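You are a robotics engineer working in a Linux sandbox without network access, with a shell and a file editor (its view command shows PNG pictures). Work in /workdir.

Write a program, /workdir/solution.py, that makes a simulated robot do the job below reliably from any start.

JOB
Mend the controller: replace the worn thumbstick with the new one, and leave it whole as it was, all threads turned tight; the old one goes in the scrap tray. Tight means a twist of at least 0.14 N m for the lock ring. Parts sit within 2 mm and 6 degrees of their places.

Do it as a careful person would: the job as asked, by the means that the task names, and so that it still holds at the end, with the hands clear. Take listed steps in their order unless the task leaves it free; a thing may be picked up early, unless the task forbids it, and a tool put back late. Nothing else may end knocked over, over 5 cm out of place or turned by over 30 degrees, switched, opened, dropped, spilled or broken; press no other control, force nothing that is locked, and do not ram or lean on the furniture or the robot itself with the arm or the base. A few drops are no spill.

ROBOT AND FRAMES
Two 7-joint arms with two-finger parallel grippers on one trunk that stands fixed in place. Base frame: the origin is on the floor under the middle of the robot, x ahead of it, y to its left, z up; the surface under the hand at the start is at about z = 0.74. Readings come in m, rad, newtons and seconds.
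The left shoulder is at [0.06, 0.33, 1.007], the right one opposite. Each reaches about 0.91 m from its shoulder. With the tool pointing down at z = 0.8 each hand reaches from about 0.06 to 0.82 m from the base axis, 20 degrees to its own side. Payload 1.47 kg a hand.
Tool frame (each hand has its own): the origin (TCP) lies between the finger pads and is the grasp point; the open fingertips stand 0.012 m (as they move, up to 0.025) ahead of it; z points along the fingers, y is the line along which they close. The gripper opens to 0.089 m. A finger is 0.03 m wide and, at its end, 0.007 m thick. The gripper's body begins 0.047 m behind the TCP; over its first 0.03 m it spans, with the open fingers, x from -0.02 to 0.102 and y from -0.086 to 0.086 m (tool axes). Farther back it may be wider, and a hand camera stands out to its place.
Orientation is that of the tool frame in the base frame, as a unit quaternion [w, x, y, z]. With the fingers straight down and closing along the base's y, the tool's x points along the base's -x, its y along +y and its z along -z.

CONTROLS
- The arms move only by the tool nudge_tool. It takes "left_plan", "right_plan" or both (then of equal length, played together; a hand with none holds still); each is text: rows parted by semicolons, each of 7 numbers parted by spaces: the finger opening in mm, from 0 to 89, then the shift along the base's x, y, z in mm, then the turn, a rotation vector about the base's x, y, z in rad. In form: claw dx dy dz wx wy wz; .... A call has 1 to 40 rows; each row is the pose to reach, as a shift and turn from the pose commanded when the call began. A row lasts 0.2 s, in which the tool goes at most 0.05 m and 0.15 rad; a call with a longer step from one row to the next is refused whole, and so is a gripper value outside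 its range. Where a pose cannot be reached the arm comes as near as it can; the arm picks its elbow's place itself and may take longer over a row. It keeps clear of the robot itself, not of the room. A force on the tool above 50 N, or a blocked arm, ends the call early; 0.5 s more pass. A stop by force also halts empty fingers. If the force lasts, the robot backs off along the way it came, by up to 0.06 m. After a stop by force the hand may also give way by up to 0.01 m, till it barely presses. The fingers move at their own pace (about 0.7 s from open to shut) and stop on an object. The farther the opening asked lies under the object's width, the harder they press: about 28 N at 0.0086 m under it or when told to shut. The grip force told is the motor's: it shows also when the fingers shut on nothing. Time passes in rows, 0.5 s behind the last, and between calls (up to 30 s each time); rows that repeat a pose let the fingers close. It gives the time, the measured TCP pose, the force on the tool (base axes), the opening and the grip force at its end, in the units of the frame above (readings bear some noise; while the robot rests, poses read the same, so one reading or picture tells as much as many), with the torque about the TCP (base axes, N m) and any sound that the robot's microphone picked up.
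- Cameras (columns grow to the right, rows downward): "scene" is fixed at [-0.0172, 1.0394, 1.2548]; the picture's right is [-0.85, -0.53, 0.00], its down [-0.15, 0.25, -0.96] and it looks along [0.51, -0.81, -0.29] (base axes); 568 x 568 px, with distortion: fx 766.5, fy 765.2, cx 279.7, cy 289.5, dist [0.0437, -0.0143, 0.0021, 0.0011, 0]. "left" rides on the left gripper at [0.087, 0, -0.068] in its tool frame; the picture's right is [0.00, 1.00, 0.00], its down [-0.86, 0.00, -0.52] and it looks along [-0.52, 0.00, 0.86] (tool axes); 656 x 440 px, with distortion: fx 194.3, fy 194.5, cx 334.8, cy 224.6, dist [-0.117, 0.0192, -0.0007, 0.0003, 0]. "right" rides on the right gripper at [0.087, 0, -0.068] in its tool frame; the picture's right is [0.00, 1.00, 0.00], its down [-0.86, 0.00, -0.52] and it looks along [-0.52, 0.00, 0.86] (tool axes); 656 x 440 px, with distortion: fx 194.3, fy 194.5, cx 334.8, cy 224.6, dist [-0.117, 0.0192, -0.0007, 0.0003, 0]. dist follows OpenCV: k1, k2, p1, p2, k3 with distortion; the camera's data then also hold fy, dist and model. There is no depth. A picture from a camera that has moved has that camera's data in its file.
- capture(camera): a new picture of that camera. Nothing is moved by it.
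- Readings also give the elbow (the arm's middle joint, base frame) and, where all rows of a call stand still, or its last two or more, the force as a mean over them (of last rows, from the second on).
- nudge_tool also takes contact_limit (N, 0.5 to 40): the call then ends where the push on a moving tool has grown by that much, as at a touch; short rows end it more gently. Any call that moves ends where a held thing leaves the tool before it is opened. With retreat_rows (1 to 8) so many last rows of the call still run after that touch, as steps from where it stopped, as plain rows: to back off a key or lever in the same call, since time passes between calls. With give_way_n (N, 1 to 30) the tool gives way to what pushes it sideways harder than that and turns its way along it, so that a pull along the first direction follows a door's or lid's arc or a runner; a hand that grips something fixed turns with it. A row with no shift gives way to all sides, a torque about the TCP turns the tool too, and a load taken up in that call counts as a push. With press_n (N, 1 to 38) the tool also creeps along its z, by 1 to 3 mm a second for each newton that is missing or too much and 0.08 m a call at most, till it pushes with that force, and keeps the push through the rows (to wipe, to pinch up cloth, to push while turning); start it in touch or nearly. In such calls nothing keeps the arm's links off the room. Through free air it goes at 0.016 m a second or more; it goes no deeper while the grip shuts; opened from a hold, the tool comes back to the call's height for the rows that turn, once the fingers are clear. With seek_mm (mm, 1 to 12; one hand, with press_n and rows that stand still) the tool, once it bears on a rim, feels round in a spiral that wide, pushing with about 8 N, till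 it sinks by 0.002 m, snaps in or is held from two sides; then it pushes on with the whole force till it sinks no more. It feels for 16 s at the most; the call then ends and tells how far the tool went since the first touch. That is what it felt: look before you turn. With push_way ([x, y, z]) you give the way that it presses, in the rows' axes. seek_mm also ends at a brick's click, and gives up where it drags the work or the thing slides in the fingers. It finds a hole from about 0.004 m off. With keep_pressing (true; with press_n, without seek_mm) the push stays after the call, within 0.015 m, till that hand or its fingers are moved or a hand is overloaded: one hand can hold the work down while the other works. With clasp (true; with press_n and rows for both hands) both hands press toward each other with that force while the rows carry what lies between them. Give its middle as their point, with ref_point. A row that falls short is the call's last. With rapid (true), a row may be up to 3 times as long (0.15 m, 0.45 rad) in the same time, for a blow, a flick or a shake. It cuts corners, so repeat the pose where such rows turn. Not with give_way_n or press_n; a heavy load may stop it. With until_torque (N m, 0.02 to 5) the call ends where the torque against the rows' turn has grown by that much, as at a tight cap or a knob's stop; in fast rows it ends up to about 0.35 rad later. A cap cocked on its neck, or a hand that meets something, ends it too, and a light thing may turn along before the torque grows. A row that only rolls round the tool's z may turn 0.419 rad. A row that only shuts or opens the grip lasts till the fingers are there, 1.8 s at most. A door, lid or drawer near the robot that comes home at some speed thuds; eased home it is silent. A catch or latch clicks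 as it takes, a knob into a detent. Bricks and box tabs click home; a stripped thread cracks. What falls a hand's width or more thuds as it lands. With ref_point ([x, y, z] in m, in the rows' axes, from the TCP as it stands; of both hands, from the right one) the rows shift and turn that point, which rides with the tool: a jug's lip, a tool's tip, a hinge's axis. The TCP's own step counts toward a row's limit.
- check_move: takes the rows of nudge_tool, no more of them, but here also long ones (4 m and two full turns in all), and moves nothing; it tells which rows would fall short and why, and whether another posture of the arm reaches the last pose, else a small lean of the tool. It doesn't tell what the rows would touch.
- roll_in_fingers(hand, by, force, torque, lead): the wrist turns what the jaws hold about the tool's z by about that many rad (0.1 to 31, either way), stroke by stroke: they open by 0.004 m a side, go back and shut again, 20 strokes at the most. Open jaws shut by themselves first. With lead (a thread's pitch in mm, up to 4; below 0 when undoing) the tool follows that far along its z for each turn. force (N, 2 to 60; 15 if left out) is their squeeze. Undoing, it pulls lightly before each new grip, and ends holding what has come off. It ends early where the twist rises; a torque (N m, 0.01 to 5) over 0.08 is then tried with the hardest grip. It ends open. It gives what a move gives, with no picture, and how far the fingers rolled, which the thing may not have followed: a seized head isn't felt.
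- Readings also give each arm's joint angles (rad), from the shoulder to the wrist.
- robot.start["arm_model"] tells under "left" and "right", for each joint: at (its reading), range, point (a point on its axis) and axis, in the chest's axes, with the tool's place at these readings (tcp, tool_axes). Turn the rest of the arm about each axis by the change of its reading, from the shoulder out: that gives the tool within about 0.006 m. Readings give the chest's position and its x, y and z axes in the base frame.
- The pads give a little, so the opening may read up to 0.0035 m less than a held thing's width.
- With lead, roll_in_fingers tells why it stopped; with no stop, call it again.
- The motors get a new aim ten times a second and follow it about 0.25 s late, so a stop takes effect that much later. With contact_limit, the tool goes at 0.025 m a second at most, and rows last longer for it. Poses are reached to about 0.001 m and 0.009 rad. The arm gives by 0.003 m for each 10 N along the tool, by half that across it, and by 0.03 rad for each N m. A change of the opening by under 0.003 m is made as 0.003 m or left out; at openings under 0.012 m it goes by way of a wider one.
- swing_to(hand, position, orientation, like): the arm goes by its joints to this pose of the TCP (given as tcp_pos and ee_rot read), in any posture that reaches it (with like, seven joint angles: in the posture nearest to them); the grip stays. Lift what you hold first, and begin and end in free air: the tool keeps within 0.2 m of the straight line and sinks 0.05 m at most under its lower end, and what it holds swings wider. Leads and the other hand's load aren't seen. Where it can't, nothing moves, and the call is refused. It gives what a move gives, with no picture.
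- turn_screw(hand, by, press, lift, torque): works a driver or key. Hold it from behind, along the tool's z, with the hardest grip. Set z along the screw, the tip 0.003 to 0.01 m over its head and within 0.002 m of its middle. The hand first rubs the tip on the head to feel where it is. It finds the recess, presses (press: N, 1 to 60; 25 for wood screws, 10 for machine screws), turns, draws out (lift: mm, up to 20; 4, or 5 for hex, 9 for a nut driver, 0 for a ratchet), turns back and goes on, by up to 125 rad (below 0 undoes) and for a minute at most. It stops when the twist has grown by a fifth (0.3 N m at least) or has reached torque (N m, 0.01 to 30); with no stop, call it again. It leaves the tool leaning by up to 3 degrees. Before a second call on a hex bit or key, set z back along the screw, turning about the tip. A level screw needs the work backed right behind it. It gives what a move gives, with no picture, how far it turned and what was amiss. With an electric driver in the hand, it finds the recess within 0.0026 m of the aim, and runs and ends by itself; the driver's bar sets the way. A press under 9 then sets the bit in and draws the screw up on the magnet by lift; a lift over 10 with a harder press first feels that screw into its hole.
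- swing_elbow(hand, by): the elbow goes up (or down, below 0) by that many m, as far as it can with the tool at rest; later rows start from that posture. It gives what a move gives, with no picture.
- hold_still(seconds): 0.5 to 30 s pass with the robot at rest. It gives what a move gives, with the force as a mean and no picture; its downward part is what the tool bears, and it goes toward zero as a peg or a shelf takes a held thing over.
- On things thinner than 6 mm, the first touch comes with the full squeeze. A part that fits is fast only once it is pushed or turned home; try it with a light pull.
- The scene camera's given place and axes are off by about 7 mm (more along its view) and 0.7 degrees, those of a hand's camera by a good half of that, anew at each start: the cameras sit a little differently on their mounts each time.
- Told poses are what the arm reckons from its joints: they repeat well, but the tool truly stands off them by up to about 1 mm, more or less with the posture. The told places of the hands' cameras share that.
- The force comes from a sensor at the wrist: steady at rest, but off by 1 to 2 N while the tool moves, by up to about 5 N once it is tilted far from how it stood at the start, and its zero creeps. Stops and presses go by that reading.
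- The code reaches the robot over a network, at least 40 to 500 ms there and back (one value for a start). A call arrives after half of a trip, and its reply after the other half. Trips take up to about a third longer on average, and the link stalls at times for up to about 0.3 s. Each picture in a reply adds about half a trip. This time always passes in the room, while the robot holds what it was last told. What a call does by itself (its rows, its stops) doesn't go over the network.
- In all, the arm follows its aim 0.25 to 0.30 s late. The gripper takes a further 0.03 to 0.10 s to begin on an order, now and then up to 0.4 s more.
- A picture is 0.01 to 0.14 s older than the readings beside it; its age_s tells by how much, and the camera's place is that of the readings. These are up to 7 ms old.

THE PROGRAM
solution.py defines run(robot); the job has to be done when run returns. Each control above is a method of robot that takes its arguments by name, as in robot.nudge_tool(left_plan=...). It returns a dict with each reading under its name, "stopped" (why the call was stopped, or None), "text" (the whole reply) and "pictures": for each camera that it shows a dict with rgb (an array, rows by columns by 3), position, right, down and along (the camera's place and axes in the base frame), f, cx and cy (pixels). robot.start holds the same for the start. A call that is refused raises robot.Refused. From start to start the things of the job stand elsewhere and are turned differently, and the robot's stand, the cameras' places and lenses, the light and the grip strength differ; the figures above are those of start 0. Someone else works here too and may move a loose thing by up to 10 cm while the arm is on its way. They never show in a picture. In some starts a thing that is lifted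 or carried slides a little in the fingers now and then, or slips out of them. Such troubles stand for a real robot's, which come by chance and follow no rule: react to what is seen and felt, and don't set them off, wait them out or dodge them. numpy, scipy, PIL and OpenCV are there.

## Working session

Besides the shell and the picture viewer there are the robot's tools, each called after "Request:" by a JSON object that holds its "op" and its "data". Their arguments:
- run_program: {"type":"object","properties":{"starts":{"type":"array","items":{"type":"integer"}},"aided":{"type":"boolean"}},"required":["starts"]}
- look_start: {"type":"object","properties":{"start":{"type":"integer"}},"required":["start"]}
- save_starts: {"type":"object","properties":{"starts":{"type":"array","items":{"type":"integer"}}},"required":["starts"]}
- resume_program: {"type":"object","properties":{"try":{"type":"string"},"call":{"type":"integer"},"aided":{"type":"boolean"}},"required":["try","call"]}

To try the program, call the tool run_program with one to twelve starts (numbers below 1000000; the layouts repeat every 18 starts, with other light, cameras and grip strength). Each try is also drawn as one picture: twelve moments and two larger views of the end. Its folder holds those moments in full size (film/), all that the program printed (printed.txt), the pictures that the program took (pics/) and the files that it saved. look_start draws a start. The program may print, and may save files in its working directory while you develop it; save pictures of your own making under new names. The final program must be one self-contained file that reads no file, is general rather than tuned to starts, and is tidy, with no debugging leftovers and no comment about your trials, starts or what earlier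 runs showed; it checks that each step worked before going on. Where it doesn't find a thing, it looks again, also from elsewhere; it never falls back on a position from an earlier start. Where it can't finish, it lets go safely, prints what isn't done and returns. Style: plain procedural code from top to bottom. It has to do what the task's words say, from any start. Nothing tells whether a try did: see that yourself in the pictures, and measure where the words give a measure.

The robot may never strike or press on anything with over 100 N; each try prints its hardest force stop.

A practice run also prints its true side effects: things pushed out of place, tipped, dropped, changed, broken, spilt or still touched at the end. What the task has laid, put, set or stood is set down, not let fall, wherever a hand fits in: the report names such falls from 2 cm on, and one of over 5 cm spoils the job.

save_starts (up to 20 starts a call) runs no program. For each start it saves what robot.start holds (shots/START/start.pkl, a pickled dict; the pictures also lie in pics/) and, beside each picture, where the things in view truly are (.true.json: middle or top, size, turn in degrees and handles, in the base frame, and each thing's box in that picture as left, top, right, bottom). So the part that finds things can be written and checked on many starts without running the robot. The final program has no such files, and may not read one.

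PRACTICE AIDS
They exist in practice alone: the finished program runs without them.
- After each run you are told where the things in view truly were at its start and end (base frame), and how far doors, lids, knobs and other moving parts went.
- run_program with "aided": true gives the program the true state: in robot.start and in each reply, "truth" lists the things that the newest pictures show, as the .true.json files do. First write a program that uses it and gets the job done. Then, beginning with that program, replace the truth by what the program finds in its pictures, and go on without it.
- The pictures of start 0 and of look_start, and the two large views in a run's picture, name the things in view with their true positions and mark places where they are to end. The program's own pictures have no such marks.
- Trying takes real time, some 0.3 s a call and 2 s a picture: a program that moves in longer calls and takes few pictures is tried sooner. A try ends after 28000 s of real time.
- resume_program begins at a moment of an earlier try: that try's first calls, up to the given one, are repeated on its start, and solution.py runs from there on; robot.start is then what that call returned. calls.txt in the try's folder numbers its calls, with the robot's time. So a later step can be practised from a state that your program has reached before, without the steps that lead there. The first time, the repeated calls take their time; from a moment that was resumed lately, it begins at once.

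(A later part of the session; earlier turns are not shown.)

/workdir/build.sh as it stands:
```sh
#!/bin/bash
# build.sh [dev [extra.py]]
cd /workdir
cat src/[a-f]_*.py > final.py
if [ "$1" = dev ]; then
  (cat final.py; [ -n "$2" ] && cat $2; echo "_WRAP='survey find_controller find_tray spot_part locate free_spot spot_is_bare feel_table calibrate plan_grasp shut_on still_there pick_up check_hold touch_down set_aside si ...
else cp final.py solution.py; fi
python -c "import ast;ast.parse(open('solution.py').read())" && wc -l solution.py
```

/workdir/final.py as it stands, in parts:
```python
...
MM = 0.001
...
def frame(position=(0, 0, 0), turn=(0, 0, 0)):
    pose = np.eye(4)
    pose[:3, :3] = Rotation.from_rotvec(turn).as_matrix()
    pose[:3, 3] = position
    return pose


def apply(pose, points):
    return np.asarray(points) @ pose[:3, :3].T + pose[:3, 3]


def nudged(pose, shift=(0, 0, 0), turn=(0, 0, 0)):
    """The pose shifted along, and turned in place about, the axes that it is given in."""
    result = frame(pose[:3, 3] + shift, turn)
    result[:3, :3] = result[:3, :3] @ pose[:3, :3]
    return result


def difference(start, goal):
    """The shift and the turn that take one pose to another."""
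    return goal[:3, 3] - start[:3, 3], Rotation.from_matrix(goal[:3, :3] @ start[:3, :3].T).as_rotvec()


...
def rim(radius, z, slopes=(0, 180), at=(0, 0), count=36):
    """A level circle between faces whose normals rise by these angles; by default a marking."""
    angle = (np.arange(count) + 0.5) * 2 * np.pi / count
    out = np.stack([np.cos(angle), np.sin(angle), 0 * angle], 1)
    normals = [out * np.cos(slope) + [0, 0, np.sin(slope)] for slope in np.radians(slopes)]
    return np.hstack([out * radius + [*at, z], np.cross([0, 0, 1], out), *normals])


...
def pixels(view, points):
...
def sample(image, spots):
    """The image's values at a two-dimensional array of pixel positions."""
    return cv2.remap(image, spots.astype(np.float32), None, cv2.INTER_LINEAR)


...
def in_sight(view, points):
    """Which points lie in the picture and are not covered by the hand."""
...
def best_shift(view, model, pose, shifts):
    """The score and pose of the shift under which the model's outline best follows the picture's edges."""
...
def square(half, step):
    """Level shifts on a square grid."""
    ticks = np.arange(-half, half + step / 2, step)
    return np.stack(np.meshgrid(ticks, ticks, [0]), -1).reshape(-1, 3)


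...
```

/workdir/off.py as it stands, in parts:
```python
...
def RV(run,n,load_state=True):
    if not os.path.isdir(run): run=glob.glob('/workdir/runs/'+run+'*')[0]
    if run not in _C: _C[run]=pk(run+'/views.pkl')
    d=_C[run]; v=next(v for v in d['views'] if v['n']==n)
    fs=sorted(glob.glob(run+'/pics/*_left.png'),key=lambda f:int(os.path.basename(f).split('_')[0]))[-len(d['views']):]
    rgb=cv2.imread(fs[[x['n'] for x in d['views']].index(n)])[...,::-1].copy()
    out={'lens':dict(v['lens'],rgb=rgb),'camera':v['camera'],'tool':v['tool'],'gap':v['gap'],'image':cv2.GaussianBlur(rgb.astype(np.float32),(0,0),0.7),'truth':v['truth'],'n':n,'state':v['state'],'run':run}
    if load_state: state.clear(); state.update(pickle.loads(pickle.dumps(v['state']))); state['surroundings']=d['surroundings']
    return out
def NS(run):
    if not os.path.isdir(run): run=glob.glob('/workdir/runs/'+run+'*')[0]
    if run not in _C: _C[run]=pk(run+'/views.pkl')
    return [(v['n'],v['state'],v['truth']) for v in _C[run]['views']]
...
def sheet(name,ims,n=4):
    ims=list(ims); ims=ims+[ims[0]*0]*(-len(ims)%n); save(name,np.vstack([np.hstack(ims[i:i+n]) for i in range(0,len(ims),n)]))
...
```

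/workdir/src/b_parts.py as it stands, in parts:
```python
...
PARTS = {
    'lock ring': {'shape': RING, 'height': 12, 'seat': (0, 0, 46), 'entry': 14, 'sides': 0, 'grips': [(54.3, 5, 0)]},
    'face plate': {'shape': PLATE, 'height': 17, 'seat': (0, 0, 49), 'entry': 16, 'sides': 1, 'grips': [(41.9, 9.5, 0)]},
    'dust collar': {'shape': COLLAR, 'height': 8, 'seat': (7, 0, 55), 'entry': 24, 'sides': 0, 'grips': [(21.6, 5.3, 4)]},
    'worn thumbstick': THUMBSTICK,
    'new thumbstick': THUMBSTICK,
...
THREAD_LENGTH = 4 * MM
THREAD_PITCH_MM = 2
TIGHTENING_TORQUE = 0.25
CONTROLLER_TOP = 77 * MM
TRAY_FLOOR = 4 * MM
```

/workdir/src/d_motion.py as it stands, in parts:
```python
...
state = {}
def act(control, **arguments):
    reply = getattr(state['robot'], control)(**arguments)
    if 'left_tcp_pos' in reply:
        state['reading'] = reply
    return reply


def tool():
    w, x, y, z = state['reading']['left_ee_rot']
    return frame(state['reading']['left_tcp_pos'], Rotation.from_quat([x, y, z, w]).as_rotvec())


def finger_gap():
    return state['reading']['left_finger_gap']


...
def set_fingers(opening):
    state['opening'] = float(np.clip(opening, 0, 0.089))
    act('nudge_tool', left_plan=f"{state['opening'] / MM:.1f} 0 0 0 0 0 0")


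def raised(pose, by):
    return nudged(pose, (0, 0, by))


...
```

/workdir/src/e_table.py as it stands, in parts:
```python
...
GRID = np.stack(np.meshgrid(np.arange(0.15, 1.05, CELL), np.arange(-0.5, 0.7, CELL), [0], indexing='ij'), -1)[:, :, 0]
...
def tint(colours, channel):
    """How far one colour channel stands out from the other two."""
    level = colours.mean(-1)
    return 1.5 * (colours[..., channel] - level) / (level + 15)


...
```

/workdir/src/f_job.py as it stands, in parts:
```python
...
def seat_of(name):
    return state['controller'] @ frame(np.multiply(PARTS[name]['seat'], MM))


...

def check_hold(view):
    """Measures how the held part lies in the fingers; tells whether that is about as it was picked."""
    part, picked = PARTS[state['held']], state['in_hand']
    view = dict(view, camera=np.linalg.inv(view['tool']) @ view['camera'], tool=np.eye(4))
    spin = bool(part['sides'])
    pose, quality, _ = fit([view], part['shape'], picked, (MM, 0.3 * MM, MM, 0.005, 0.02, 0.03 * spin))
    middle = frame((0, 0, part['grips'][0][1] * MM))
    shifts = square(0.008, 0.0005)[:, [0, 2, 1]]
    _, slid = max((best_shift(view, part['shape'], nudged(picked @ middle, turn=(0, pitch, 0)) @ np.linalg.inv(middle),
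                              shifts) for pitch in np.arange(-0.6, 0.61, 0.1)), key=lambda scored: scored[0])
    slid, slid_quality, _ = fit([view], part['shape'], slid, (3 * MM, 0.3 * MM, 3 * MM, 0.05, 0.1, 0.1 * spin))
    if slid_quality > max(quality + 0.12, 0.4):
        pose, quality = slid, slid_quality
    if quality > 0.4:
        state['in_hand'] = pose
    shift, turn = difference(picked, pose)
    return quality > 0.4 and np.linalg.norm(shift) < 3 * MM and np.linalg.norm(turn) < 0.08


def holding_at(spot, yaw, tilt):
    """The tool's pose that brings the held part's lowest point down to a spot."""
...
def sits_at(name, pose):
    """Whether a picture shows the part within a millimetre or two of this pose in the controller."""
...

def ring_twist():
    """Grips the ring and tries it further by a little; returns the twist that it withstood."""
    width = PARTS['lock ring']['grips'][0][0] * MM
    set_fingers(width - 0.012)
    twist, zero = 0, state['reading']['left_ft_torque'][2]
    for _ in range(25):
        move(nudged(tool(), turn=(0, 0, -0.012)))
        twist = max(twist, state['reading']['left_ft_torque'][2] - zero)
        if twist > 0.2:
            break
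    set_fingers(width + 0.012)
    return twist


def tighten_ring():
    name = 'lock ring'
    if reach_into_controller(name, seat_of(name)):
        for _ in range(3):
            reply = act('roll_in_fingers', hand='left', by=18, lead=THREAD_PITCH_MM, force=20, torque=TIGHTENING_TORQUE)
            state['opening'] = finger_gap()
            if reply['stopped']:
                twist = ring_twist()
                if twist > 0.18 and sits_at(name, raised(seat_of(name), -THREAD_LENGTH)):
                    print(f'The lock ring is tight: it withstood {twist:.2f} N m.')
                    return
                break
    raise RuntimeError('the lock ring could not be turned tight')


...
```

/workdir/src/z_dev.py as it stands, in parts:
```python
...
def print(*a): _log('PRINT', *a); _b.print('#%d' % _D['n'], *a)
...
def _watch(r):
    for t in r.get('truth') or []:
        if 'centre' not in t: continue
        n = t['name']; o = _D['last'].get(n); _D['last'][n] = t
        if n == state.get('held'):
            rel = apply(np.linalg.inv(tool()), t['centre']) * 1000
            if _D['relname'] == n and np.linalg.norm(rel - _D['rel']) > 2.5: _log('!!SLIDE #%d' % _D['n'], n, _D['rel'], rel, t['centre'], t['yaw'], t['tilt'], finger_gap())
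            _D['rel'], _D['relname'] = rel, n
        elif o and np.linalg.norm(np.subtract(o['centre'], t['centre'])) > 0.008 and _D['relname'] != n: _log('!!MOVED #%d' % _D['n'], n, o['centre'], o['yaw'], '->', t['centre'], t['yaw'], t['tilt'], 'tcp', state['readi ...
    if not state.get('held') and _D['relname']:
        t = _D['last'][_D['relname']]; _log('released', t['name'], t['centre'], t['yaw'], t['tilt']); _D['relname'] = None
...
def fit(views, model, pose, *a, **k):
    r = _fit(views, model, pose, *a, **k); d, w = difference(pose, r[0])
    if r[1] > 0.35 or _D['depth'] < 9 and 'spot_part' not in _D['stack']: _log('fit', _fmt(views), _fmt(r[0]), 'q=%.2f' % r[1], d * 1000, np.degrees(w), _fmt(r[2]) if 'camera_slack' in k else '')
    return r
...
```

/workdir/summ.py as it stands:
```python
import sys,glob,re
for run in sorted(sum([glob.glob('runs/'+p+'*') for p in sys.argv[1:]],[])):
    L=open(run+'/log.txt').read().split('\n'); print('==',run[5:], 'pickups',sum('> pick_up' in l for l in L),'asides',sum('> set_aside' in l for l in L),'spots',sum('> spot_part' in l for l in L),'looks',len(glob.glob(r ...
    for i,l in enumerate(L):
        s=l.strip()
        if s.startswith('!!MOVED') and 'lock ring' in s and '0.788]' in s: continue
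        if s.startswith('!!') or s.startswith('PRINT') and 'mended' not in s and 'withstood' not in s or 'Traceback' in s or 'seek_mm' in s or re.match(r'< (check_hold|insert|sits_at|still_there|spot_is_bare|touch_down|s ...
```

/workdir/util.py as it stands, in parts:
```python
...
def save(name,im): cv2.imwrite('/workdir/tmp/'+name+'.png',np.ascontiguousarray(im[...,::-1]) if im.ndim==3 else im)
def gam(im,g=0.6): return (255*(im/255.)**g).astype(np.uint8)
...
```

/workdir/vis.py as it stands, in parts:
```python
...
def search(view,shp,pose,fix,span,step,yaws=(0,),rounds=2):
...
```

```bash
cd /workdir; cat > ed.py <<'EOF'
def sub(f,a,b):
    f='/workdir/src/'+f; s=open(f).read(); assert s.count(a)==1,(f,a,s.count(a)); open(f,'w').write(s.replace(a,b))
def func(f,name,new):
    "replace a whole top-level function"
    import re
    f='/workdir/src/'+f; s=open(f).read(); m=re.search(r'^def %s\(.*?(?=^\S|\Z)'%name,s,re.S|re.M); 
    i=m.start(); m2=re.compile(r'^(?=[^\s)])',re.M).search(s,s.index('\n',i)+1); j=m2.start() if m2 else len(s)
    open(f,'w').write(s[:i]+(new.strip('\n')+'\n\n\n' if new.strip() else '')+s[j:])
EOF
python - <<'EOF'
from ed import *
func('d_motion.py','move','''
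def move(goal, step=0.04, turn_step=0.14, **options):
    """Moves the tool in a straight line and lets it come to rest; tells whether something stopped it."""
    shift, turn = difference(tool(), goal)
    count = min(int(max(np.linalg.norm(shift) / step, np.linalg.norm(turn) / turn_step)) + 1, 37)
    shares = np.minimum(np.arange(1, count + 4) / count, 1)
    rows = [[state['opening'] / MM, *share * shift / MM, *share * turn] for share in shares]
    reply = act('nudge_tool', left_plan='; '.join(' '.join(f'{n:.4f}' for n in row) for row in rows), **options)
    if state['held'] and (finger_gap() < state['opening'] + 9 * MM or 'left the tool' in (reply['stopped'] or '')):
        print(f"The {state['held']} slipped out of the fingers.")
        state['places'][state['held']] = tool() @ state['in_hand']
        state['held'] = None
    return bool(reply['stopped'])
''')
func('f_job.py','check_hold','''
def check_hold(view):
    """Measures how the held part lies in the fingers; tells whether that is about as it was picked."""
    part, picked = PARTS[state['held']], state['in_hand']
    view = dict(view, camera=np.linalg.inv(view['tool']) @ view['camera'], tool=np.eye(4))
    spin = bool(part['sides'])
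    _, pose = best_shift(view, part['shape'], picked, np.outer(np.arange(-2, 8, 0.25), (0, 0, MM)))
    pose, quality, _ = fit([view], part['shape'], pose, (0, 0.3 * MM, 3 * MM, 0, 0, 0.01 * spin))
    middle = frame((0, 0, part['grips'][0][1] * MM))
    shifts = square(0.008, 0.0005)[:, [0, 2, 1]]
    _, slid = max((best_shift(view, part['shape'], nudged(picked @ middle, turn=(0, pitch, 0)) @ np.linalg.inv(middle),
                              shifts) for pitch in np.arange(-0.6, 0.61, 0.1)), key=lambda scored: scored[0])
    slid, slid_quality, _ = fit([view], part['shape'], slid, (3 * MM, 0.3 * MM, 3 * MM, 0.05, 0.1, 0.1 * spin))
    if slid_quality > max(quality + 0.2, 0.45):
        pose, quality = slid, slid_quality
    if quality > 0.4:
        state['in_hand'] = pose
    shift, turn = difference(picked, pose)
    return quality > 0.4 and np.linalg.norm(shift) < 3 * MM and np.linalg.norm(turn) < 0.08
''')
func('f_job.py','ring_twist','''
def ring_is_tight():
    """Grips the ring afresh and tries it further, very slowly; tells whether it withstands the testing twist."""
    width = PARTS['lock ring']['grips'][0][0] * MM
    set_fingers(width - 0.012)
    tight = any(move(nudged(tool(), turn=(0, 0, -0.07)), turn_step=0.002, until_torque=TESTING_TORQUE) for _ in range(6))
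    set_fingers(width + 0.012)
    return tight
''')
sub('f_job.py','''                twist = ring_twist()
                if twist > 0.18 and sits_at(name, raised(seat_of(name), -THREAD_LENGTH)):
                    print(f'The lock ring is tight: it withstood {twist:.2f} N m.')
''','''                if ring_is_tight() and sits_at(name, raised(seat_of(name), -THREAD_LENGTH)):
''')
sub('b_parts.py','TIGHTENING_TORQUE = 0.25\n','TIGHTENING_TORQUE = 0.25\nTESTING_TORQUE = 0.19\n')
sub('z_dev.py','np.linalg.norm(rel - _D[\'rel\']) > 2.5','np.linalg.norm(rel - _D[\'rel\']) > 2.2')
EOF
sed -i 's/ring_twist/ring_is_tight/' build.sh; ./build.sh dev
```

```text
1098 solution.py
```

Request:
{"op": "run_program", "data": {"starts": [13,14,17,115,116,117,118,119,120,121,122,123], "aided": true}}

```text
start 13: the program ran to its end; ended at 342 s after 143 calls; force stops 0; side effects: none; picture: runs/015_start13/film.png
truly, at the start (base frame, m): new thumbstick middle [0.705, -0.013, 0.756], turned 165.0 degrees; face plate middle [0.675, 0.04, 0.798], turned -90.0 degrees; lock ring middle [0.675, 0.04, 0.788], turned -90.0 degrees; worn thumbstick middle [0.682, 0.04, 0.8], turned -90.0 degrees; scrap tray top [0.613, -0.089, 0.744], turned 88.0 degrees; scrap tray middle [0.613, -0.089, 0.753], turned 88.0 degrees
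truly, at the end (base frame, m): new thumbstick middle [0.493, -0.087, 0.748], turned 179.0 degrees; dust collar middle [0.473, 0.04, 0.744], turned -90.0 degrees; face plate middle [0.537, 0.16, 0.749], turned -89.0 degrees; lock ring middle [0.643, 0.188, 0.746], turned -91.0 degrees; worn thumbstick middle [0.612, -0.087, 0.76], turned -127.0 degrees; scrap tray top [0.613, -0.089, 0.744], turned 88.0 degrees; scrap tray middle [0.613, -0.089, 0.753], turned 88.0 degrees
#112 The new thumbstick slipped out of the fingers.
#142 Not done: the new thumbstick was not found.

start 14: the program ran to its end; ended at 571 s after 231 calls; force stops 0; side effects: none; picture: runs/015_start14/film.png
truly, at the start (base frame, m): new thumbstick middle [0.614, -0.181, 0.756], turned -102.0 degrees; face plate middle [0.625, 0.04, 0.798], turned -90.0 degrees; lock ring middle [0.625, 0.04, 0.788], turned -90.0 degrees; worn thumbstick middle [0.632, 0.04, 0.8], turned -90.0 degrees; scrap tray top [0.465, -0.114, 0.744], turned -113.0 degrees; scrap tray middle [0.465, -0.114, 0.753], turned -113.0 degrees
truly, at the end (base frame, m): new thumbstick middle [0.632, 0.04, 0.801], turned -90.0 degrees; face plate middle [0.625, 0.04, 0.798], turned -90.0 degrees; lock ring middle [0.625, 0.04, 0.788], turned -92.0 degrees; worn thumbstick middle [0.462, -0.112, 0.76], turned -138.0 degrees; scrap tray top [0.465, -0.114, 0.744], turned -113.0 degrees; scrap tray middle [0.465, -0.114, 0.753], turned -113.0 degrees; leaflet middle [0.913, -0.04, 0.873], turned -93.0 degrees
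#230 The controller is mended.

start 17: the program ran to its end; ended at 597 s after 227 calls; force stops 0; side effects: none; picture: runs/015_start17/film.png
truly, at the start (base frame, m): new thumbstick middle [0.571, -0.076, 0.756], turned -140.0 degrees; face plate middle [0.675, 0.04, 0.798], turned -90.0 degrees; lock ring middle [0.675, 0.04, 0.788], turned -90.0 degrees; worn thumbstick middle [0.682, 0.04, 0.8], turned -90.0 degrees; scrap tray top [0.697, -0.173, 0.744], turned -96.0 degrees; scrap tray middle [0.697, -0.173, 0.753], turned -96.0 degrees
truly, at the end (base frame, m): new thumbstick middle [0.682, 0.04, 0.801], turned -178.0 degrees; face plate middle [0.676, 0.04, 0.798], turned -90.0 degrees; lock ring middle [0.675, 0.04, 0.788], turned -89.0 degrees; worn thumbstick middle [0.699, -0.174, 0.76], turned -129.0 degrees; scrap tray top [0.697, -0.173, 0.744], turned -96.0 degrees; leaflet middle [0.909, 0.053, 0.873], turned -91.0 degrees; scrap tray middle [0.697, -0.173, 0.753], turned -96.0 degrees
#226 The controller is mended.

start 115: the program ran to its end; ended at 567 s after 239 calls; force stops 0; side effects: none; picture: runs/015_start115/film.png
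truly, at the start (base frame, m): new thumbstick middle [0.775, 0.025, 0.756], turned -179.0 degrees; face plate middle [0.725, 0.14, 0.798], turned -90.0 degrees; lock ring middle [0.725, 0.14, 0.788], turned -90.0 degrees; worn thumbstick middle [0.732, 0.14, 0.8], turned -90.0 degrees; scrap tray top [0.691, -0.106, 0.744], turned 3.0 degrees; scrap tray middle [0.691, -0.106, 0.753], turned 3.0 degrees
truly, at the end (base frame, m): new thumbstick middle [0.732, 0.14, 0.801], turned -180.0 degrees; face plate middle [0.725, 0.14, 0.798], turned -90.0 degrees; lock ring middle [0.725, 0.14, 0.788], turned -85.0 degrees; worn thumbstick middle [0.692, -0.103, 0.76], turned -125.0 degrees; scrap tray top [0.692, -0.106, 0.744], turned 3.0 degrees; leaflet middle [0.945, 0.033, 0.873], turned -97.0 degrees; scrap tray middle [0.692, -0.106, 0.753], turned 3.0 degrees
#238 The controller is mended.

start 116: the program ran to its end; ended at 568 s after 225 calls; force stops 0; side effects: none; picture: runs/015_start116/film.png
truly, at the start (base frame, m): new thumbstick middle [0.651, -0.017, 0.756], turned -159.0 degrees; dust collar middle [0.632, 0.04, 0.799], turned -90.0 degrees; face plate middle [0.625, 0.04, 0.798], turned -90.0 degrees; lock ring middle [0.625, 0.04, 0.788], turned -90.0 degrees; worn thumbstick middle [0.632, 0.04, 0.8], turned -90.0 degrees; scrap tray top [0.608, -0.154, 0.744], turned -105.0 degrees; scrap tray middle [0.608, -0.154, 0.753], turned -105.0 degrees
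truly, at the end (base frame, m): new thumbstick middle [0.632, 0.04, 0.801], turned 178.0 degrees; dust collar middle [0.632, 0.04, 0.799], turned -90.0 degrees; face plate middle [0.626, 0.04, 0.798], turned -90.0 degrees; lock ring middle [0.625, 0.04, 0.788], turned -89.0 degrees; worn thumbstick middle [0.607, -0.149, 0.76], turned -131.0 degrees; scrap tray top [0.609, -0.154, 0.744], turned -105.0 degrees; scrap tray middle [0.609, -0.154, 0.753], turned -105.0 degrees; leaflet middle [0.874, -0.07, 0.873], turned -77.0 degrees
#224 The controller is mended.

start 117: the program ran to its end; ended at 53 s after 17 calls; force stops 0; side effects: none; picture: runs/015_start117/film.png
truly, at the start (base frame, m): new thumbstick middle [0.53, 0.227, 0.756], turned 86.0 degrees; face plate middle [0.575, 0.09, 0.798], turned -90.0 degrees; lock ring middle [0.575, 0.09, 0.788], turned -90.0 degrees; worn thumbstick middle [0.582, 0.09, 0.8], turned -90.0 degrees; scrap tray top [0.473, -0.205, 0.744], turned 138.0 degrees; scrap tray middle [0.473, -0.205, 0.753], turned 138.0 degrees
truly, at the end (base frame, m): new thumbstick middle [0.53, 0.227, 0.756], turned 86.0 degrees; face plate middle [0.575, 0.09, 0.798], turned -90.0 degrees; lock ring middle [0.575, 0.09, 0.788], turned -90.0 degrees; worn thumbstick middle [0.582, 0.09, 0.8], turned -90.0 degrees; scrap tray top [0.473, -0.205, 0.744], turned 138.0 degrees; scrap tray middle [0.473, -0.205, 0.753], turned 138.0 degrees
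#16 Not done: the controller or the scrap tray was not found.

start 118: the program ran to its end; ended at 560 s after 226 calls; force stops 0; side effects: none; picture: runs/015_start118/film.png
truly, at the start (base frame, m): new thumbstick middle [0.652, -0.068, 0.756], turned -167.0 degrees; face plate middle [0.675, 0.04, 0.798], turned -90.0 degrees; lock ring middle [0.675, 0.04, 0.788], turned -90.0 degrees; worn thumbstick middle [0.682, 0.04, 0.8], turned -90.0 degrees; scrap tray top [0.556, -0.177, 0.744], turned -173.0 degrees; scrap tray middle [0.556, -0.177, 0.753], turned -173.0 degrees
truly, at the end (base frame, m): new thumbstick middle [0.682, 0.04, 0.801], turned -180.0 degrees; face plate middle [0.675, 0.04, 0.798], turned -89.0 degrees; lock ring middle [0.675, 0.04, 0.788], turned -89.0 degrees; worn thumbstick middle [0.552, -0.175, 0.76], turned -136.0 degrees; scrap tray top [0.556, -0.177, 0.744], turned -173.0 degrees; leaflet middle [0.907, -0.03, 0.873], turned -85.0 degrees; scrap tray middle [0.556, -0.177, 0.753], turned -173.0 degrees
#225 The controller is mended.

start 119: the program ran to its end; ended at 546 s after 217 calls; force stops 0; side effects: none; picture: runs/015_start119/film.png
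truly, at the start (base frame, m): new thumbstick middle [0.578, -0.003, 0.756], turned 85.0 degrees; face plate middle [0.575, 0.14, 0.798], turned -90.0 degrees; lock ring middle [0.575, 0.14, 0.788], turned -90.0 degrees; worn thumbstick middle [0.582, 0.14, 0.8], turned -90.0 degrees; scrap tray top [0.509, -0.189, 0.744], turned -81.0 degrees; scrap tray middle [0.509, -0.189, 0.753], turned -81.0 degrees
truly, at the end (base frame, m): new thumbstick middle [0.582, 0.14, 0.801], turned 91.0 degrees; face plate middle [0.575, 0.139, 0.798], turned -90.0 degrees; lock ring middle [0.575, 0.14, 0.788], turned -92.0 degrees; worn thumbstick middle [0.505, -0.183, 0.76], turned -139.0 degrees; scrap tray top [0.509, -0.189, 0.744], turned -81.0 degrees; leaflet middle [0.838, 0.122, 0.873], turned -79.0 degrees; scrap tray middle [0.509, -0.189, 0.753], turned -81.0 degrees
#216 The controller is mended.

start 120: the program ran to its end; ended at 553 s after 232 calls; force stops 0; side effects: none; picture: runs/015_start120/film.png
truly, at the start (base frame, m): new thumbstick middle [0.774, 0.042, 0.756], turned 108.0 degrees; face plate middle [0.725, 0.14, 0.798], turned -90.0 degrees; lock ring middle [0.725, 0.14, 0.788], turned -90.0 degrees; worn thumbstick middle [0.732, 0.14, 0.8], turned -90.0 degrees; scrap tray top [0.645, -0.102, 0.744], turned 164.0 degrees; scrap tray middle [0.645, -0.102, 0.753], turned 164.0 degrees
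truly, at the end (base frame, m): new thumbstick middle [0.732, 0.14, 0.801], turned 90.0 degrees; face plate middle [0.725, 0.14, 0.798], turned -90.0 degrees; lock ring middle [0.725, 0.14, 0.788], turned -89.0 degrees; worn thumbstick middle [0.638, -0.093, 0.76], turned -126.0 degrees; scrap tray top [0.645, -0.102, 0.744], turned 164.0 degrees; leaflet middle [0.993, 0.154, 0.873], turned -96.0 degrees; scrap tray middle [0.645, -0.102, 0.753], turned 164.0 degrees
#231 The controller is mended.

start 121: the program ran to its end; ended at 583 s after 229 calls; force stops 0; side effects: none; picture: runs/015_start121/film.png
truly, at the start (base frame, m): new thumbstick middle [0.705, -0.013, 0.756], turned 165.0 degrees; face plate middle [0.675, 0.04, 0.798], turned -90.0 degrees; lock ring middle [0.675, 0.04, 0.788], turned -90.0 degrees; worn thumbstick middle [0.682, 0.04, 0.8], turned -90.0 degrees; scrap tray top [0.613, -0.089, 0.744], turned 88.0 degrees; scrap tray middle [0.613, -0.089, 0.753], turned 88.0 degrees
truly, at the end (base frame, m): new thumbstick middle [0.682, 0.04, 0.8], turned -180.0 degrees; face plate middle [0.676, 0.04, 0.798], turned -90.0 degrees; lock ring middle [0.675, 0.04, 0.788], turned -89.0 degrees; worn thumbstick middle [0.609, -0.084, 0.76], turned -127.0 degrees; scrap tray top [0.613, -0.089, 0.744], turned 88.0 degrees; scrap tray middle [0.613, -0.089, 0.753], turned 88.0 degrees; leaflet middle [0.916, 0.118, 0.873], turned -99.0 degrees
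#228 The controller is mended.

start 122: the program ran to its end; ended at 521 s after 267 calls; force stops 0; side effects: none; picture: runs/015_start122/film.png
truly, at the start (base frame, m): new thumbstick middle [0.614, -0.181, 0.756], turned -102.0 degrees; face plate middle [0.625, 0.04, 0.798], turned -90.0 degrees; lock ring middle [0.625, 0.04, 0.788], turned -90.0 degrees; worn thumbstick middle [0.632, 0.04, 0.8], turned -90.0 degrees; scrap tray top [0.465, -0.114, 0.744], turned -113.0 degrees; scrap tray middle [0.465, -0.114, 0.753], turned -113.0 degrees
truly, at the end (base frame, m): new thumbstick middle [0.632, 0.04, 0.801], turned -92.0 degrees; dust collar middle [0.633, 0.04, 0.799], turned -90.0 degrees; face plate middle [0.519, 0.168, 0.749], turned -91.0 degrees; lock ring middle [0.638, 0.181, 0.746], turned -90.0 degrees; worn thumbstick middle [0.464, -0.109, 0.76], turned -138.0 degrees; scrap tray top [0.465, -0.114, 0.744], turned -113.0 degrees; scrap tray middle [0.465, -0.114, 0.753], turned -113.0 degrees; leaflet middle [0.913, -0.04, 0.873], turned -93.0 degrees
#265 Not done: the dust collar could not be picked up.

start 123: the program ran to its end; ended at 500 s after 209 calls; force stops 0; side effects: none; picture: runs/015_start123/film.png
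truly, at the start (base frame, m): new thumbstick middle [0.54, -0.132, 0.756], turned -5.0 degrees; face plate middle [0.625, 0.09, 0.798], turned -90.0 degrees; lock ring middle [0.625, 0.09, 0.788], turned -90.0 degrees; worn thumbstick middle [0.632, 0.09, 0.8], turned -90.0 degrees; scrap tray top [0.674, -0.079, 0.744], turned 61.0 degrees
truly, at the end (base frame, m): new thumbstick middle [0.632, 0.09, 0.801], turned 0.0 degrees; face plate middle [0.625, 0.09, 0.798], turned -90.0 degrees; lock ring middle [0.625, 0.09, 0.788], turned -87.0 degrees; worn thumbstick middle [0.669, -0.077, 0.76], turned -124.0 degrees; scrap tray top [0.675, -0.08, 0.744], turned 61.0 degrees; scrap tray middle [0.675, -0.08, 0.753], turned 61.0 degrees; leaflet middle [0.89, 0.135, 0.873], turned -82.0 degrees
#208 The controller is mended.
```

```bash
cd /workdir; python summ.py 015 | cut -c1-200 | awk '/^==/{c=0} c++<9'; grep -B8 -A3 "slipped out" runs/015_start13/log.txt | cut -c1-200; head -60 runs/015_start117/log.txt | grep -v "^ *#\|> " | cut -c1-140
```

```text
== 015_start115 pickups 5 asides 4 spots 12 looks 46
   !!MOVED #193 lock ring [0.659, 0.285, 0.746] -90.0 -> [0.597, 0.284, 0.746] -86.0 0 tcp [0.6583, 0.2858, 0.7625]
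   < still_there False 0.0s T [0.597, 0.284, 0.746] -86.0 0
== 015_start116 pickups 5 asides 4 spots 9 looks 41
== 015_start117 pickups 0 asides 0 spots 0 looks 8
   PRINT Not done: the controller or the scrap tray was not found.
== 015_start118 pickups 5 asides 4 spots 11 looks 43
== 015_start119 pickups 4 asides 3 spots 12 looks 42
   < check_hold False 0.1s T [0.53, 0.286, 0.837] -99.0 2 <[-3.9  0.1 31. ] yaw 8.1 up 174.6>
   < tray_still_there False 1.5s T [0.495, -0.145, 0.844] -137.0 1
   #135 t=353.8 nudge <[587.1 139.6 817. ] yaw 0.9 up 179.7> F [-0.2, 0.5, 3.0] Tz 0.0 gap 0.0173 20.7 q7 0.293 stopped in row 4 (left hand): it sank and bears again, or is 
== 015_start120 pickups 5 asides 4 spots 10 looks 42
== 015_start121 pickups 5 asides 4 spots 11 looks 44
   < tray_still_there False 2.3s T [0.604, -0.068, 0.842] -126.0 0
   #189 t=460.1 nudge <[675.8  40.4 814.7] yaw 0.2 up 179.5> F [0.1, -0.3, 0.8] Tz 0.02 gap 0.042 25.4 q7 0.49 stopped in row 4 (left hand): it sank and bears again, or is h
   !!SLIDE #189 face plate [ 0.44 -0.37 19.1 ] [-0.7 -0.7 16.7] [0.675, 0.041, 0.798] -90.0 0 0.042
== 015_start122 pickups 4 asides 4 spots 15 looks 38
   < sits_at False 4.1s T [0.633, 0.04, 0.799] -90.0 0
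   < insert False 22.8s
   PRINT Not done: the dust collar could not be picked up.
== 015_start123 pickups 4 asides 3 spots 8 looks 37
   #124 t=306.7 nudge <[635.7  90.8 815.2] yaw 1.4 up 179.0> F [-0.6, 0.2, 1.0] Tz -0.01 gap 0.0167 27.9 q7 0.428 stopped in row 4 (left hand): it sank and bears again, or i
== 015_start13 pickups 2 asides 4 spots 17 looks 33
   !!SLIDE #112 new thumbstick [-2.4  -0.77 32.05] [-0.43 31.96 52.69] [0.493, -0.087, 0.748] 179.0 95 0.002
   PRINT The new thumbstick slipped out of the fingers.
   < touch_down None 6.7s
   < still_there False 0.0s T [0.493, -0.087, 0.748] 179.0 95
   PRINT Not done: the new thumbstick was not found.
== 015_start14 pickups 5 asides 4 spots 9 looks 41
== 015_start17 pickups 4 asides 3 spots 12 looks 43
   < tray_still_there False 1.7s T [0.693, -0.15, 0.847] -127.0 20
   !!MOVED #116 new thumbstick [0.571, -0.076, 0.756] -140.0 -> [0.549, -0.03, 0.756] -141.0 0 tcp [0.5732, -0.073, 0.8089]
   < still_there False 0.0s T [0.549, -0.03, 0.756] -141.0 0
      fit (view#110) <[-9.1 -0.  54.9] yaw -15.3 up 174.0> q=0.48 [ 0.4  -0.01 -1.11] [ 0.33 -0.58 -1.8 ] 
    < check_hold True 0.1s T [0.488, -0.055, 0.841] -165.0 0 <[-5.4 -0.1 48.9] yaw -13.7 up 168.8>
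    > spot_is_bare (view#110, new thumbstick, [487.5 -55.  740.1])
    < spot_is_bare True 0.2s T [0.488, -0.055, 0.841] -165.0 0 
    > touch_down (<[483.4 -55.1 788.3] yaw -0.0 up 168.8>)
      #111 t=281.6 nudge <[483.1 -54.9 874.9] yaw -0.0 up 168.7> F [0.0, -0.1, -0.2] Tz 0.0 gap 0.014 27.7 q7 0.929   
      #112 t=285.4 nudge <[483.3 -54.9 799.7] yaw -0.5 up 168.6> F [0.0, -0.4, 0.3] Tz 0.0 gap 0.002 0.2 q7 0.969 stopped in row 10 (left hand): the held thing left the tool; the commanded pose is now
      !!SLIDE #112 new thumbstick [-2.4  -0.77 32.05] [-0.43 31.96 52.69] [0.493, -0.087, 0.748] 179.0 95 0.002
      PRINT The new thumbstick slipped out of the fingers.
    < touch_down None 6.7s  
    #113 t=288.2 nudge <[483.2 -55.2 855.1] yaw -0.4 up 168.6> F [0.3, -0.2, -0.3] Tz 0.0 gap 0.002 0.1 q7 0.932   
    released new thumbstick [0.493, -0.087, 0.748] 179.0 95
  < find_controller None 1.7s  
  < find_controller None 2.9s  
  < find_controller None 2.9s  
```

```bash
cd /workdir; grep -B14 -A12 -m1 "< sits_at False" runs/015_start122/log.txt | cut -c1-200; for r in 14 17 115 116 118 119; do sed -n '/> ring_is_tight/,/< ring_is_tight/p' runs/015_start$r/log.txt | grep until | cut -c1-200; done
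```

```text
      fit (view#161) <[-3.7  0.  27.1] yaw -0.0 up 179.7> q=0.80 [ 0.    0.02 -0.32] [0. 0. 0.] 
      fit (view#161) <[-7.  -0.  30.4] yaw 0.0 up 174.5> q=0.76 [ 1.23 -0.01 -0.76] [-0.04  5.71 -0.  ] 
    < check_hold True 0.1s T [0.632, 0.041, 0.832] -90.0 0 <[-3.7  0.  27.1] yaw -0.0 up 179.7>
    #162 t=368.2 nudge <[635.   39.8 854.5] yaw 0.0 up 179.7> F [-0.3, 0.3, 0.2] Tz 0.02 gap 0.0216 27.9 q7 0.515   {'contact_limit': 8}
    #163 t=369.6 nudge <[635.4  38.7 855.6] yaw 0.0 up 179.7> F [-0.3, 0.3, 0.4] Tz 0.01 gap 0.0216 27.9 q7 0.513   {'contact_limit': 8}
    #164 t=371.0 nudge <[635.1  39.5 854.6] yaw 0.1 up 179.7> F [-0.4, 0.2, 0.4] Tz 0.02 gap 0.0216 28.3 q7 0.517   {'contact_limit': 8}
    #165 t=373.2 nudge <[635.1  39.8 846.4] yaw 0.1 up 179.7> F [-0.3, 0.1, 0.5] Tz 0.02 gap 0.0216 27.5 q7 0.517   {'contact_limit': 4}
    #166 t=377.2 nudge <[636.1  39.2 821.6] yaw 0.1 up 179.7> F [-0.4, -0.4, 3.1] Tz 0.02 gap 0.0216 27.5 q7 0.515   {'contact_limit': 5}
    #167 t=378.2 nudge <[636.   39.1 819.6] yaw 0.1 up 179.7> F [-0.5, 0.3, 0.3] Tz 0.02 gap 0.0337 0.1 q7 0.515   
    released dust collar [0.633, 0.04, 0.799] -90.0 0
    > sits_at (dust collar, <[631.5  39.4 795. ] yaw -0.0 up 0.0>)
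      #168 t=380.6 nudge <[635.9  39.2 855.1] yaw 0.1 up 179.7> F [-0.3, 0.2, 0.2] Tz 0.01 gap 0.0337 0.0 q7 0.511   
      #169 t=382.0 nudge <[628.8  39.2 855.5] yaw -0.3 up 179.7> F [-0.3, 0.2, 0.3] Tz 0.02 gap 0.0337 0.2 q7 0.513   
      fit (view#170) <[631.6  39.5 792.4] yaw -0.0 up 0.1> q=0.49 [ 0.06  0.03 -2.56] [-0.04  0.08  0.  ] 
    < sits_at False 4.1s T [0.633, 0.04, 0.799] -90.0 0 
  < insert False 22.8s  
  > pick_up (dust collar)
    > locate (dust collar)
      #171 t=384.1 nudge <[577.5  66.5 855. ] yaw -26.8 up 162.5> F [-0.2, 0.2, 0.4] Tz 0.01 gap 0.0337 0.0 q7 0.113   
      > spot_part (view#172, dust collar)
        fit (view#172) <[631.6  39.5 740. ] yaw 0.0 up 0.0> q=0.52 [-0.82  0.52  0.  ] [0. 0. 0.] 
      < spot_part <[631.6  39.5 740. ] yaw 0.0 up 0.0> 0.3s T [0.633, 0.04, 0.799] -90.0 0 
    < locate view#172 7.4s T [0.633, 0.04, 0.799] -90.0 0 
    > plan_grasp (dust collar)
    < plan_grasp (<[635.6  39.5 766.5] yaw -0.0 up 180.0>, (21.6, 5.3, 4), True) 0.0s T [0.633, 0.04, 0.799] -90.0 0 
    #173 t=385.4 nudge <[577.5  66.4 855. ] yaw -26.8 up 162.5> F [-0.2, 0.2, 0.4] Tz 0.01 gap 0.0337 0.0 q7 0.113   
    #174 t=387.4 nudge <[636.3  39.2 854.8] yaw 0.1 up 179.7> F [-0.3, 0.3, 0.3] Tz 0.02 gap 0.0337 0.1 q7 0.51   
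    #225 t=558.5 nudge <[624.5  39.  807.8] yaw -133.5 up 179.7> F [-0.1, -0.3, 0.6] Tz 0.03 gap 0.054 28.0 q7 -1.634 stopped in row 4 (left hand): the torque grew by the amount asked; the commanded p
    #221 t=583.5 nudge <[674.4  39.2 805.4] yaw -132.6 up 179.5> F [0.3, 0.7, -0.2] Tz 0.02 gap 0.0544 27.6 q7 -1.695 stopped in row 6 (left hand): the torque grew by the amount asked; the commanded p
    #234 t=559.3 nudge <[725.5 140.1 806. ] yaw -17.6 up 179.4> F [-0.4, -0.1, -0.3] Tz 0.04 gap 0.0542 21.5 q7 -0.04 stopped in row 6 (left hand): the torque grew by the amount asked; the commanded p
    #219 t=555.2 nudge <[625.4  40.7 806.2] yaw -131.8 up 179.4> F [0.4, -0.2, 0.2] Tz 0.02 gap 0.0544 28.3 q7 -1.607 stopped in row 5 (left hand): the torque grew by the amount asked; the commanded p
    #220 t=547.4 nudge <[675.4  40.5 806.2] yaw -129.7 up 179.7> F [-0.6, -0.7, -0.4] Tz 0.02 gap 0.0538 21.7 q7 -1.637 stopped in row 5 (left hand): the torque grew by the amount asked; the commanded
    #211 t=534.0 nudge <[577.  140.8 807. ] yaw -133.3 up 179.6> F [0.7, 0.2, 0.5] Tz 0.05 gap 0.0544 20.8 q7 -1.787 stopped in row 4 (left hand): the torque grew by the amount asked; the commanded po
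```

```bash
cd /workdir; cat > t16.py <<'EOF'
from off import *
ims=[]
for run in sorted(glob.glob('runs/01[345]*')):
    ns=NS(run); v=RV(run,ns[1][0]); T=dict(ns[-1][2]); T.update({k:x for k,x in ns[2][2].items()})
    c=np.array(T['face plate']['centre']); t=np.array(T['scrap tray']['centre'])
    im=cv2.blur(v['image'],(3,3))
    def col(p): return np.median(sample(im,pixels(v,np.array(p))[None]),1)[0]
    cr=col([c*[1,1,0]+[x,y,.746] for x in (.03,.034,-.1,-.03) for y in (.034,-.034)]); tr=col([t*[1,1,0]+[x,y,.744] for x in (-.02,0,.02) for y in (.02,-.02)])
    g=GRID[::4,::4].reshape(-1,3)+[0,0,.74]; g=g[(np.abs(g[:,0]-.5)<.15)&(np.abs(g[:,1]-.1)<.3)]; g=g[in_sight(v,g)]; tb=col(g)
    ref=np.array([100,120,105.]); k=tb.mean()/tb*ref/ref.mean()
    print(run[5:].ljust(13),'table',tb.round(),'%.2f'%tint(tb,1),'cradle',cr.round(),'%.2f'%tint(cr,2),'%.2f'%tint(cr*k,2),'tray',tr.round(),'%.2f'%tint(tr,0),'%.2f'%tint(tr*k,0))
    if run.endswith(('117','110')): ims.append(v['lens']['rgb'])
save('a',np.hstack(ims))
EOF
python t16.py
```

```text
013_start100  table [114. 129. 107.] 0.14 cradle [73. 85. 92.] 0.13 0.20 tray [126.  43.  37.] 1.02 0.95
013_start101  table [126. 147. 129.] 0.14 cradle [ 68.  86. 104.] 0.27 0.28 tray [141.  47.  44.] 1.04 1.01
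013_start102  table [103. 121. 102.] 0.15 cradle [70. 84. 98.] 0.21 0.26 tray [128.  45.  38.] 1.01 0.97
013_start103  table [118. 135. 116.] 0.13 cradle [64. 83. 97.] 0.24 0.28 tray [139.  48.  43.] 1.02 0.97
013_start104  table [ 85. 102.  89.] 0.14 cradle [50. 64. 75.] 0.23 0.24 tray [94. 33. 30.] 0.93 0.92
013_start105  table [ 98. 111.  90.] 0.15 cradle [55. 63. 74.] 0.19 0.28 tray [114.  33.  27.] 1.16 1.08
013_start106  table [ 99. 120. 105.] 0.14 cradle [69. 83. 94.] 0.18 0.18 tray [128.  50.  46.] 0.89 0.89
013_start107  table [79. 92. 80.] 0.12 cradle [41. 55. 66.] 0.26 0.27 tray [97. 31. 27.] 1.02 0.99
013_start108  table [ 85. 104.  92.] 0.14 cradle [54. 68. 84.] 0.28 0.26 tray [109.  51.  49.] 0.70 0.73
014_start0    table [105. 124. 112.] 0.13 cradle [ 70.  83. 104.] 0.27 0.26 tray [137.  65.  63.] 0.71 0.71
014_start1    table [117. 138. 124.] 0.12 cradle [ 66.  82. 102.] 0.29 0.27 tray [136.  44.  41.] 1.06 1.05
014_start109  table [114. 134. 119.] 0.13 cradle [ 68.  86. 107.] 0.29 0.28 tray [138.  42.  38.] 1.12 1.11
014_start110  table [105. 119. 105.] 0.12 cradle [61. 71. 88.] 0.26 0.28 tray [126.  42.  38.] 1.02 0.97
014_start111  table [121. 140. 121.] 0.13 cradle [ 73.  86. 101.] 0.21 0.24 tray [148.  59.  54.] 0.90 0.86
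014_start112  table [ 96. 110.  91.] 0.14 cradle [62. 73. 83.] 0.18 0.24 tray [113.  35.  30.] 1.08 1.02
014_start113  table [108. 125. 109.] 0.13 cradle [63. 77. 94.] 0.26 0.27 tray [118.  38.  34.] 1.05 1.01
014_start114  table [132. 157. 138.] 0.14 cradle [ 80.  96. 114.] 0.24 0.24 tray [156.  53.  48.] 1.05 1.04
014_start5    table [120. 137. 119.] 0.13 cradle [66. 82. 98.] 0.24 0.27 tray [126.  42.  38.] 1.04 0.99
014_start7    table [101. 119. 102.] 0.14 cradle [70. 83. 96.] 0.20 0.22 tray [131.  41.  36.] 1.09 1.07
014_start8    table [108. 129. 115.] 0.13 cradle [62. 76. 94.] 0.28 0.26 tray [121.  43.  40.] 0.95 0.96
014_start9    table [108. 125. 115.] 0.10 cradle [60. 73. 90.] 0.26 0.23 tray [130.  44.  43.] 0.99 0.98
015_start115  table [108. 118.  94.] 0.14 cradle [71. 79. 89.] 0.15 0.28 tray [134.  37.  30.] 1.23 1.10
015_start116  table [108. 133. 123.] 0.13 cradle [ 62.  77. 100.] 0.32 0.26 tray [125.  46.  46.] 0.91 0.96
015_start117  table [105. 123. 106.] 0.14 cradle [57. 70. 82.] 0.22 0.25 tray [121.  40.  36.] 1.03 1.00
015_start118  table [163. 177. 151.] 0.11 cradle [103. 114. 143.] 0.25 0.32 tray [191.  68.  61.] 1.04 0.94
015_start119  table [101. 115.  97.] 0.13 cradle [58. 69. 81.] 0.21 0.26 tray [115.  36.  31.] 1.08 1.01
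015_start120  table [ 89. 102.  86.] 0.13 cradle [60. 69. 78.] 0.16 0.21 tray [110.  38.  33.] 1.00 0.94
015_start121  table [104. 118. 105.] 0.11 cradle [68. 80. 91.] 0.18 0.19 tray [130.  44.  41.] 1.01 0.96
015_start122  table [105. 122. 108.] 0.12 cradle [62. 73. 91.] 0.26 0.26 tray [128.  45.  42.] 0.98 0.95
015_start123  table [101. 125. 113.] 0.14 cradle [58. 74. 95.] 0.32 0.28 tray [117.  38.  35.] 1.03 1.07
015_start13   table [ 92. 109. 101.] 0.11 cradle [58. 70. 95.] 0.35 0.30 tray [115.  39.  37.] 0.97 0.99
015_start14   table [106. 127. 113.] 0.14 cradle [61. 76. 94.] 0.28 0.26 tray [125.  45.  43.] 0.95 0.96
015_start17   table [ 90. 111. 102.] 0.13 cradle [52. 72. 89.] 0.32 0.27 tray [113.  39.  37.] 0.96 1.00
```

View /workdir/tmp/a.png

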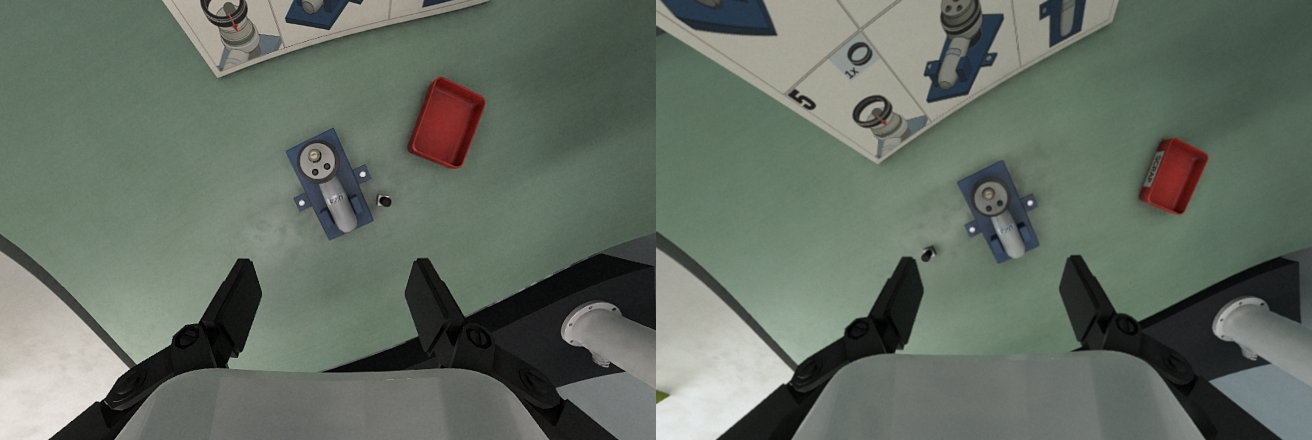

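```bash
cd /workdir; cat > t17.py <<'EOF'
from off import *
import collections
ims=[]
run='014_start1'
for n,st,T in NS(run):
    pass
ns=NS(run)
def crop(v,c,half,n=400):
    uv=pixels(v,np.array([c]))[0]; k=n/(2*half); M=np.array([[k,0,-(uv[0]-half)*k],[0,k,-(uv[1]-half)*k]]); return gam(cv2.warpAffine(v['lens']['rgb'],M,(n,n),flags=cv2.INTER_CUBIC),.7)
L=open('runs/'+run+'/log.txt').read()
import re
vs=[int(x) for x in re.findall(r'> sits_at.*?fit \(view#(\d+)',L,re.S)]
first=[n for n,st,T in ns if st['held']=='worn thumbstick'][0]
for n in [first]+vs[:4]:
    v=RV(run,n); ims.append(crop(v,apply(state['controller'],(0,0,.05)),60 if n!=first else 30))
v=RV('015_start13',[n for n,_,_ in NS('015_start13') if n>112][0]); ims.append(crop(v,v['truth']['new thumbstick']['centre'],40))
sheet('a',ims,3)
R=collections.defaultdict(list)
for run in sorted(glob.glob('runs/01[345]*')):
    ns=NS(run); v=RV(run,ns[1][0]); g=GRID[::4,::4].reshape(-1,3)+[0,0,.74]; g=g[(np.abs(g[:,0]-.5)<.15)&(np.abs(g[:,1]-.1)<.3)]; g=g[in_sight(v,g)]
    k=np.array([100,120,105])/np.median(sample(v['image'],pixels(v,g)[None]),1)[0]
    for n,st,T in ns:
        if st['held'] or n<30: continue
        for name,p in st['places'].items():
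            if name not in T or np.linalg.norm(p[:2,3]-T[name]['centre'][:2])>.003 or p[2,3]>.75: continue
            v=RV(run,n)
            if np.linalg.norm(v['camera'][:2,3]-p[:2,3])>.12: continue
            m=PARTS[name]['shape']; pts=np.vstack([rim((a+b)/2,(z0+z1)/2,count=12)[:,:3] for x,y,a,b,z0,z1 in m['tubes']]); pts=apply(p,pts); pts=pts[in_sight(v,pts)]
            if len(pts)<6: continue
            c=sample(v['image'],pixels(v,pts)[None])[0]*k
            R[name].append(np.median(c,0))
for name,c in R.items():
    c=np.array(c); print(name,len(c),'level',np.percentile(c.mean(1),[0,5,50,95,100]),*[np.percentile(tint(c,i),[0,50,100]) for i in range(3)])
EOF
python t17.py
```

```text
Traceback (most recent call last):
  File "/workdir/t17.py", line 15, in <module>
    v=RV(run,n); ims.append(crop(v,apply(state['controller'],(0,0,.05)),60 if n!=first else 30))
  File "/workdir/off.py", line 10, in RV
    d=_C[run]; v=next(v for v in d['views'] if v['n']==n)
                 ~~~~^^^^^^^^^^^^^^^^^^^^^^^^^^^^^^^^^^^^
StopIteration
```

View /workdir/tmp/a.png

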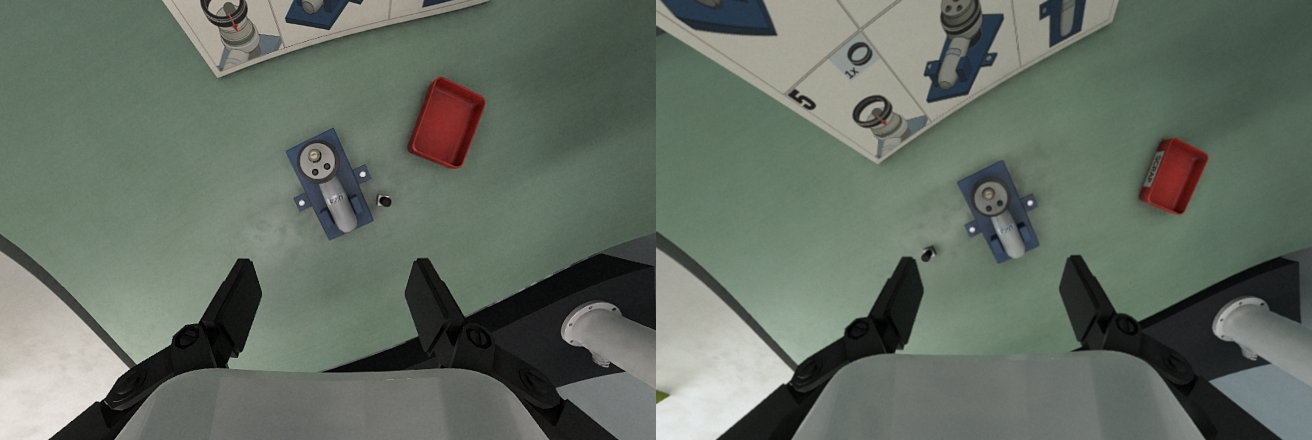

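```bash
cd /workdir; sed -i "s#glob.glob('/workdir/runs/'+run+'\*')\[0\]#sorted(glob.glob('/workdir/runs/'+run+'*'))[0]#" off.py; python t17.py
```

```text
new thumbstick 147 level [ 2.4   2.88 10.22 40.44 42.8 ] [-0.08 -0.02  0.04] [-0.03  0.03  0.06] [-0.07 -0.01  0.04]
dust collar 125 level [ 18.07  19.15  37.33 118.84 126.04] [0.14 0.66 0.89] [-0.11 -0.07 -0.01] [-0.79 -0.6  -0.12]
lock ring 192 level [ 9.91 12.26 49.75 75.81 92.03] [-0.15 -0.04  0.01] [-0.    0.02  0.06] [-0.03  0.02  0.11]
face plate 108 level [ 38.63  41.48  59.66 149.29 157.86] [-0.11 -0.06 -0.01] [0.02 0.05 0.07] [-0.04 -0.    0.07]
```

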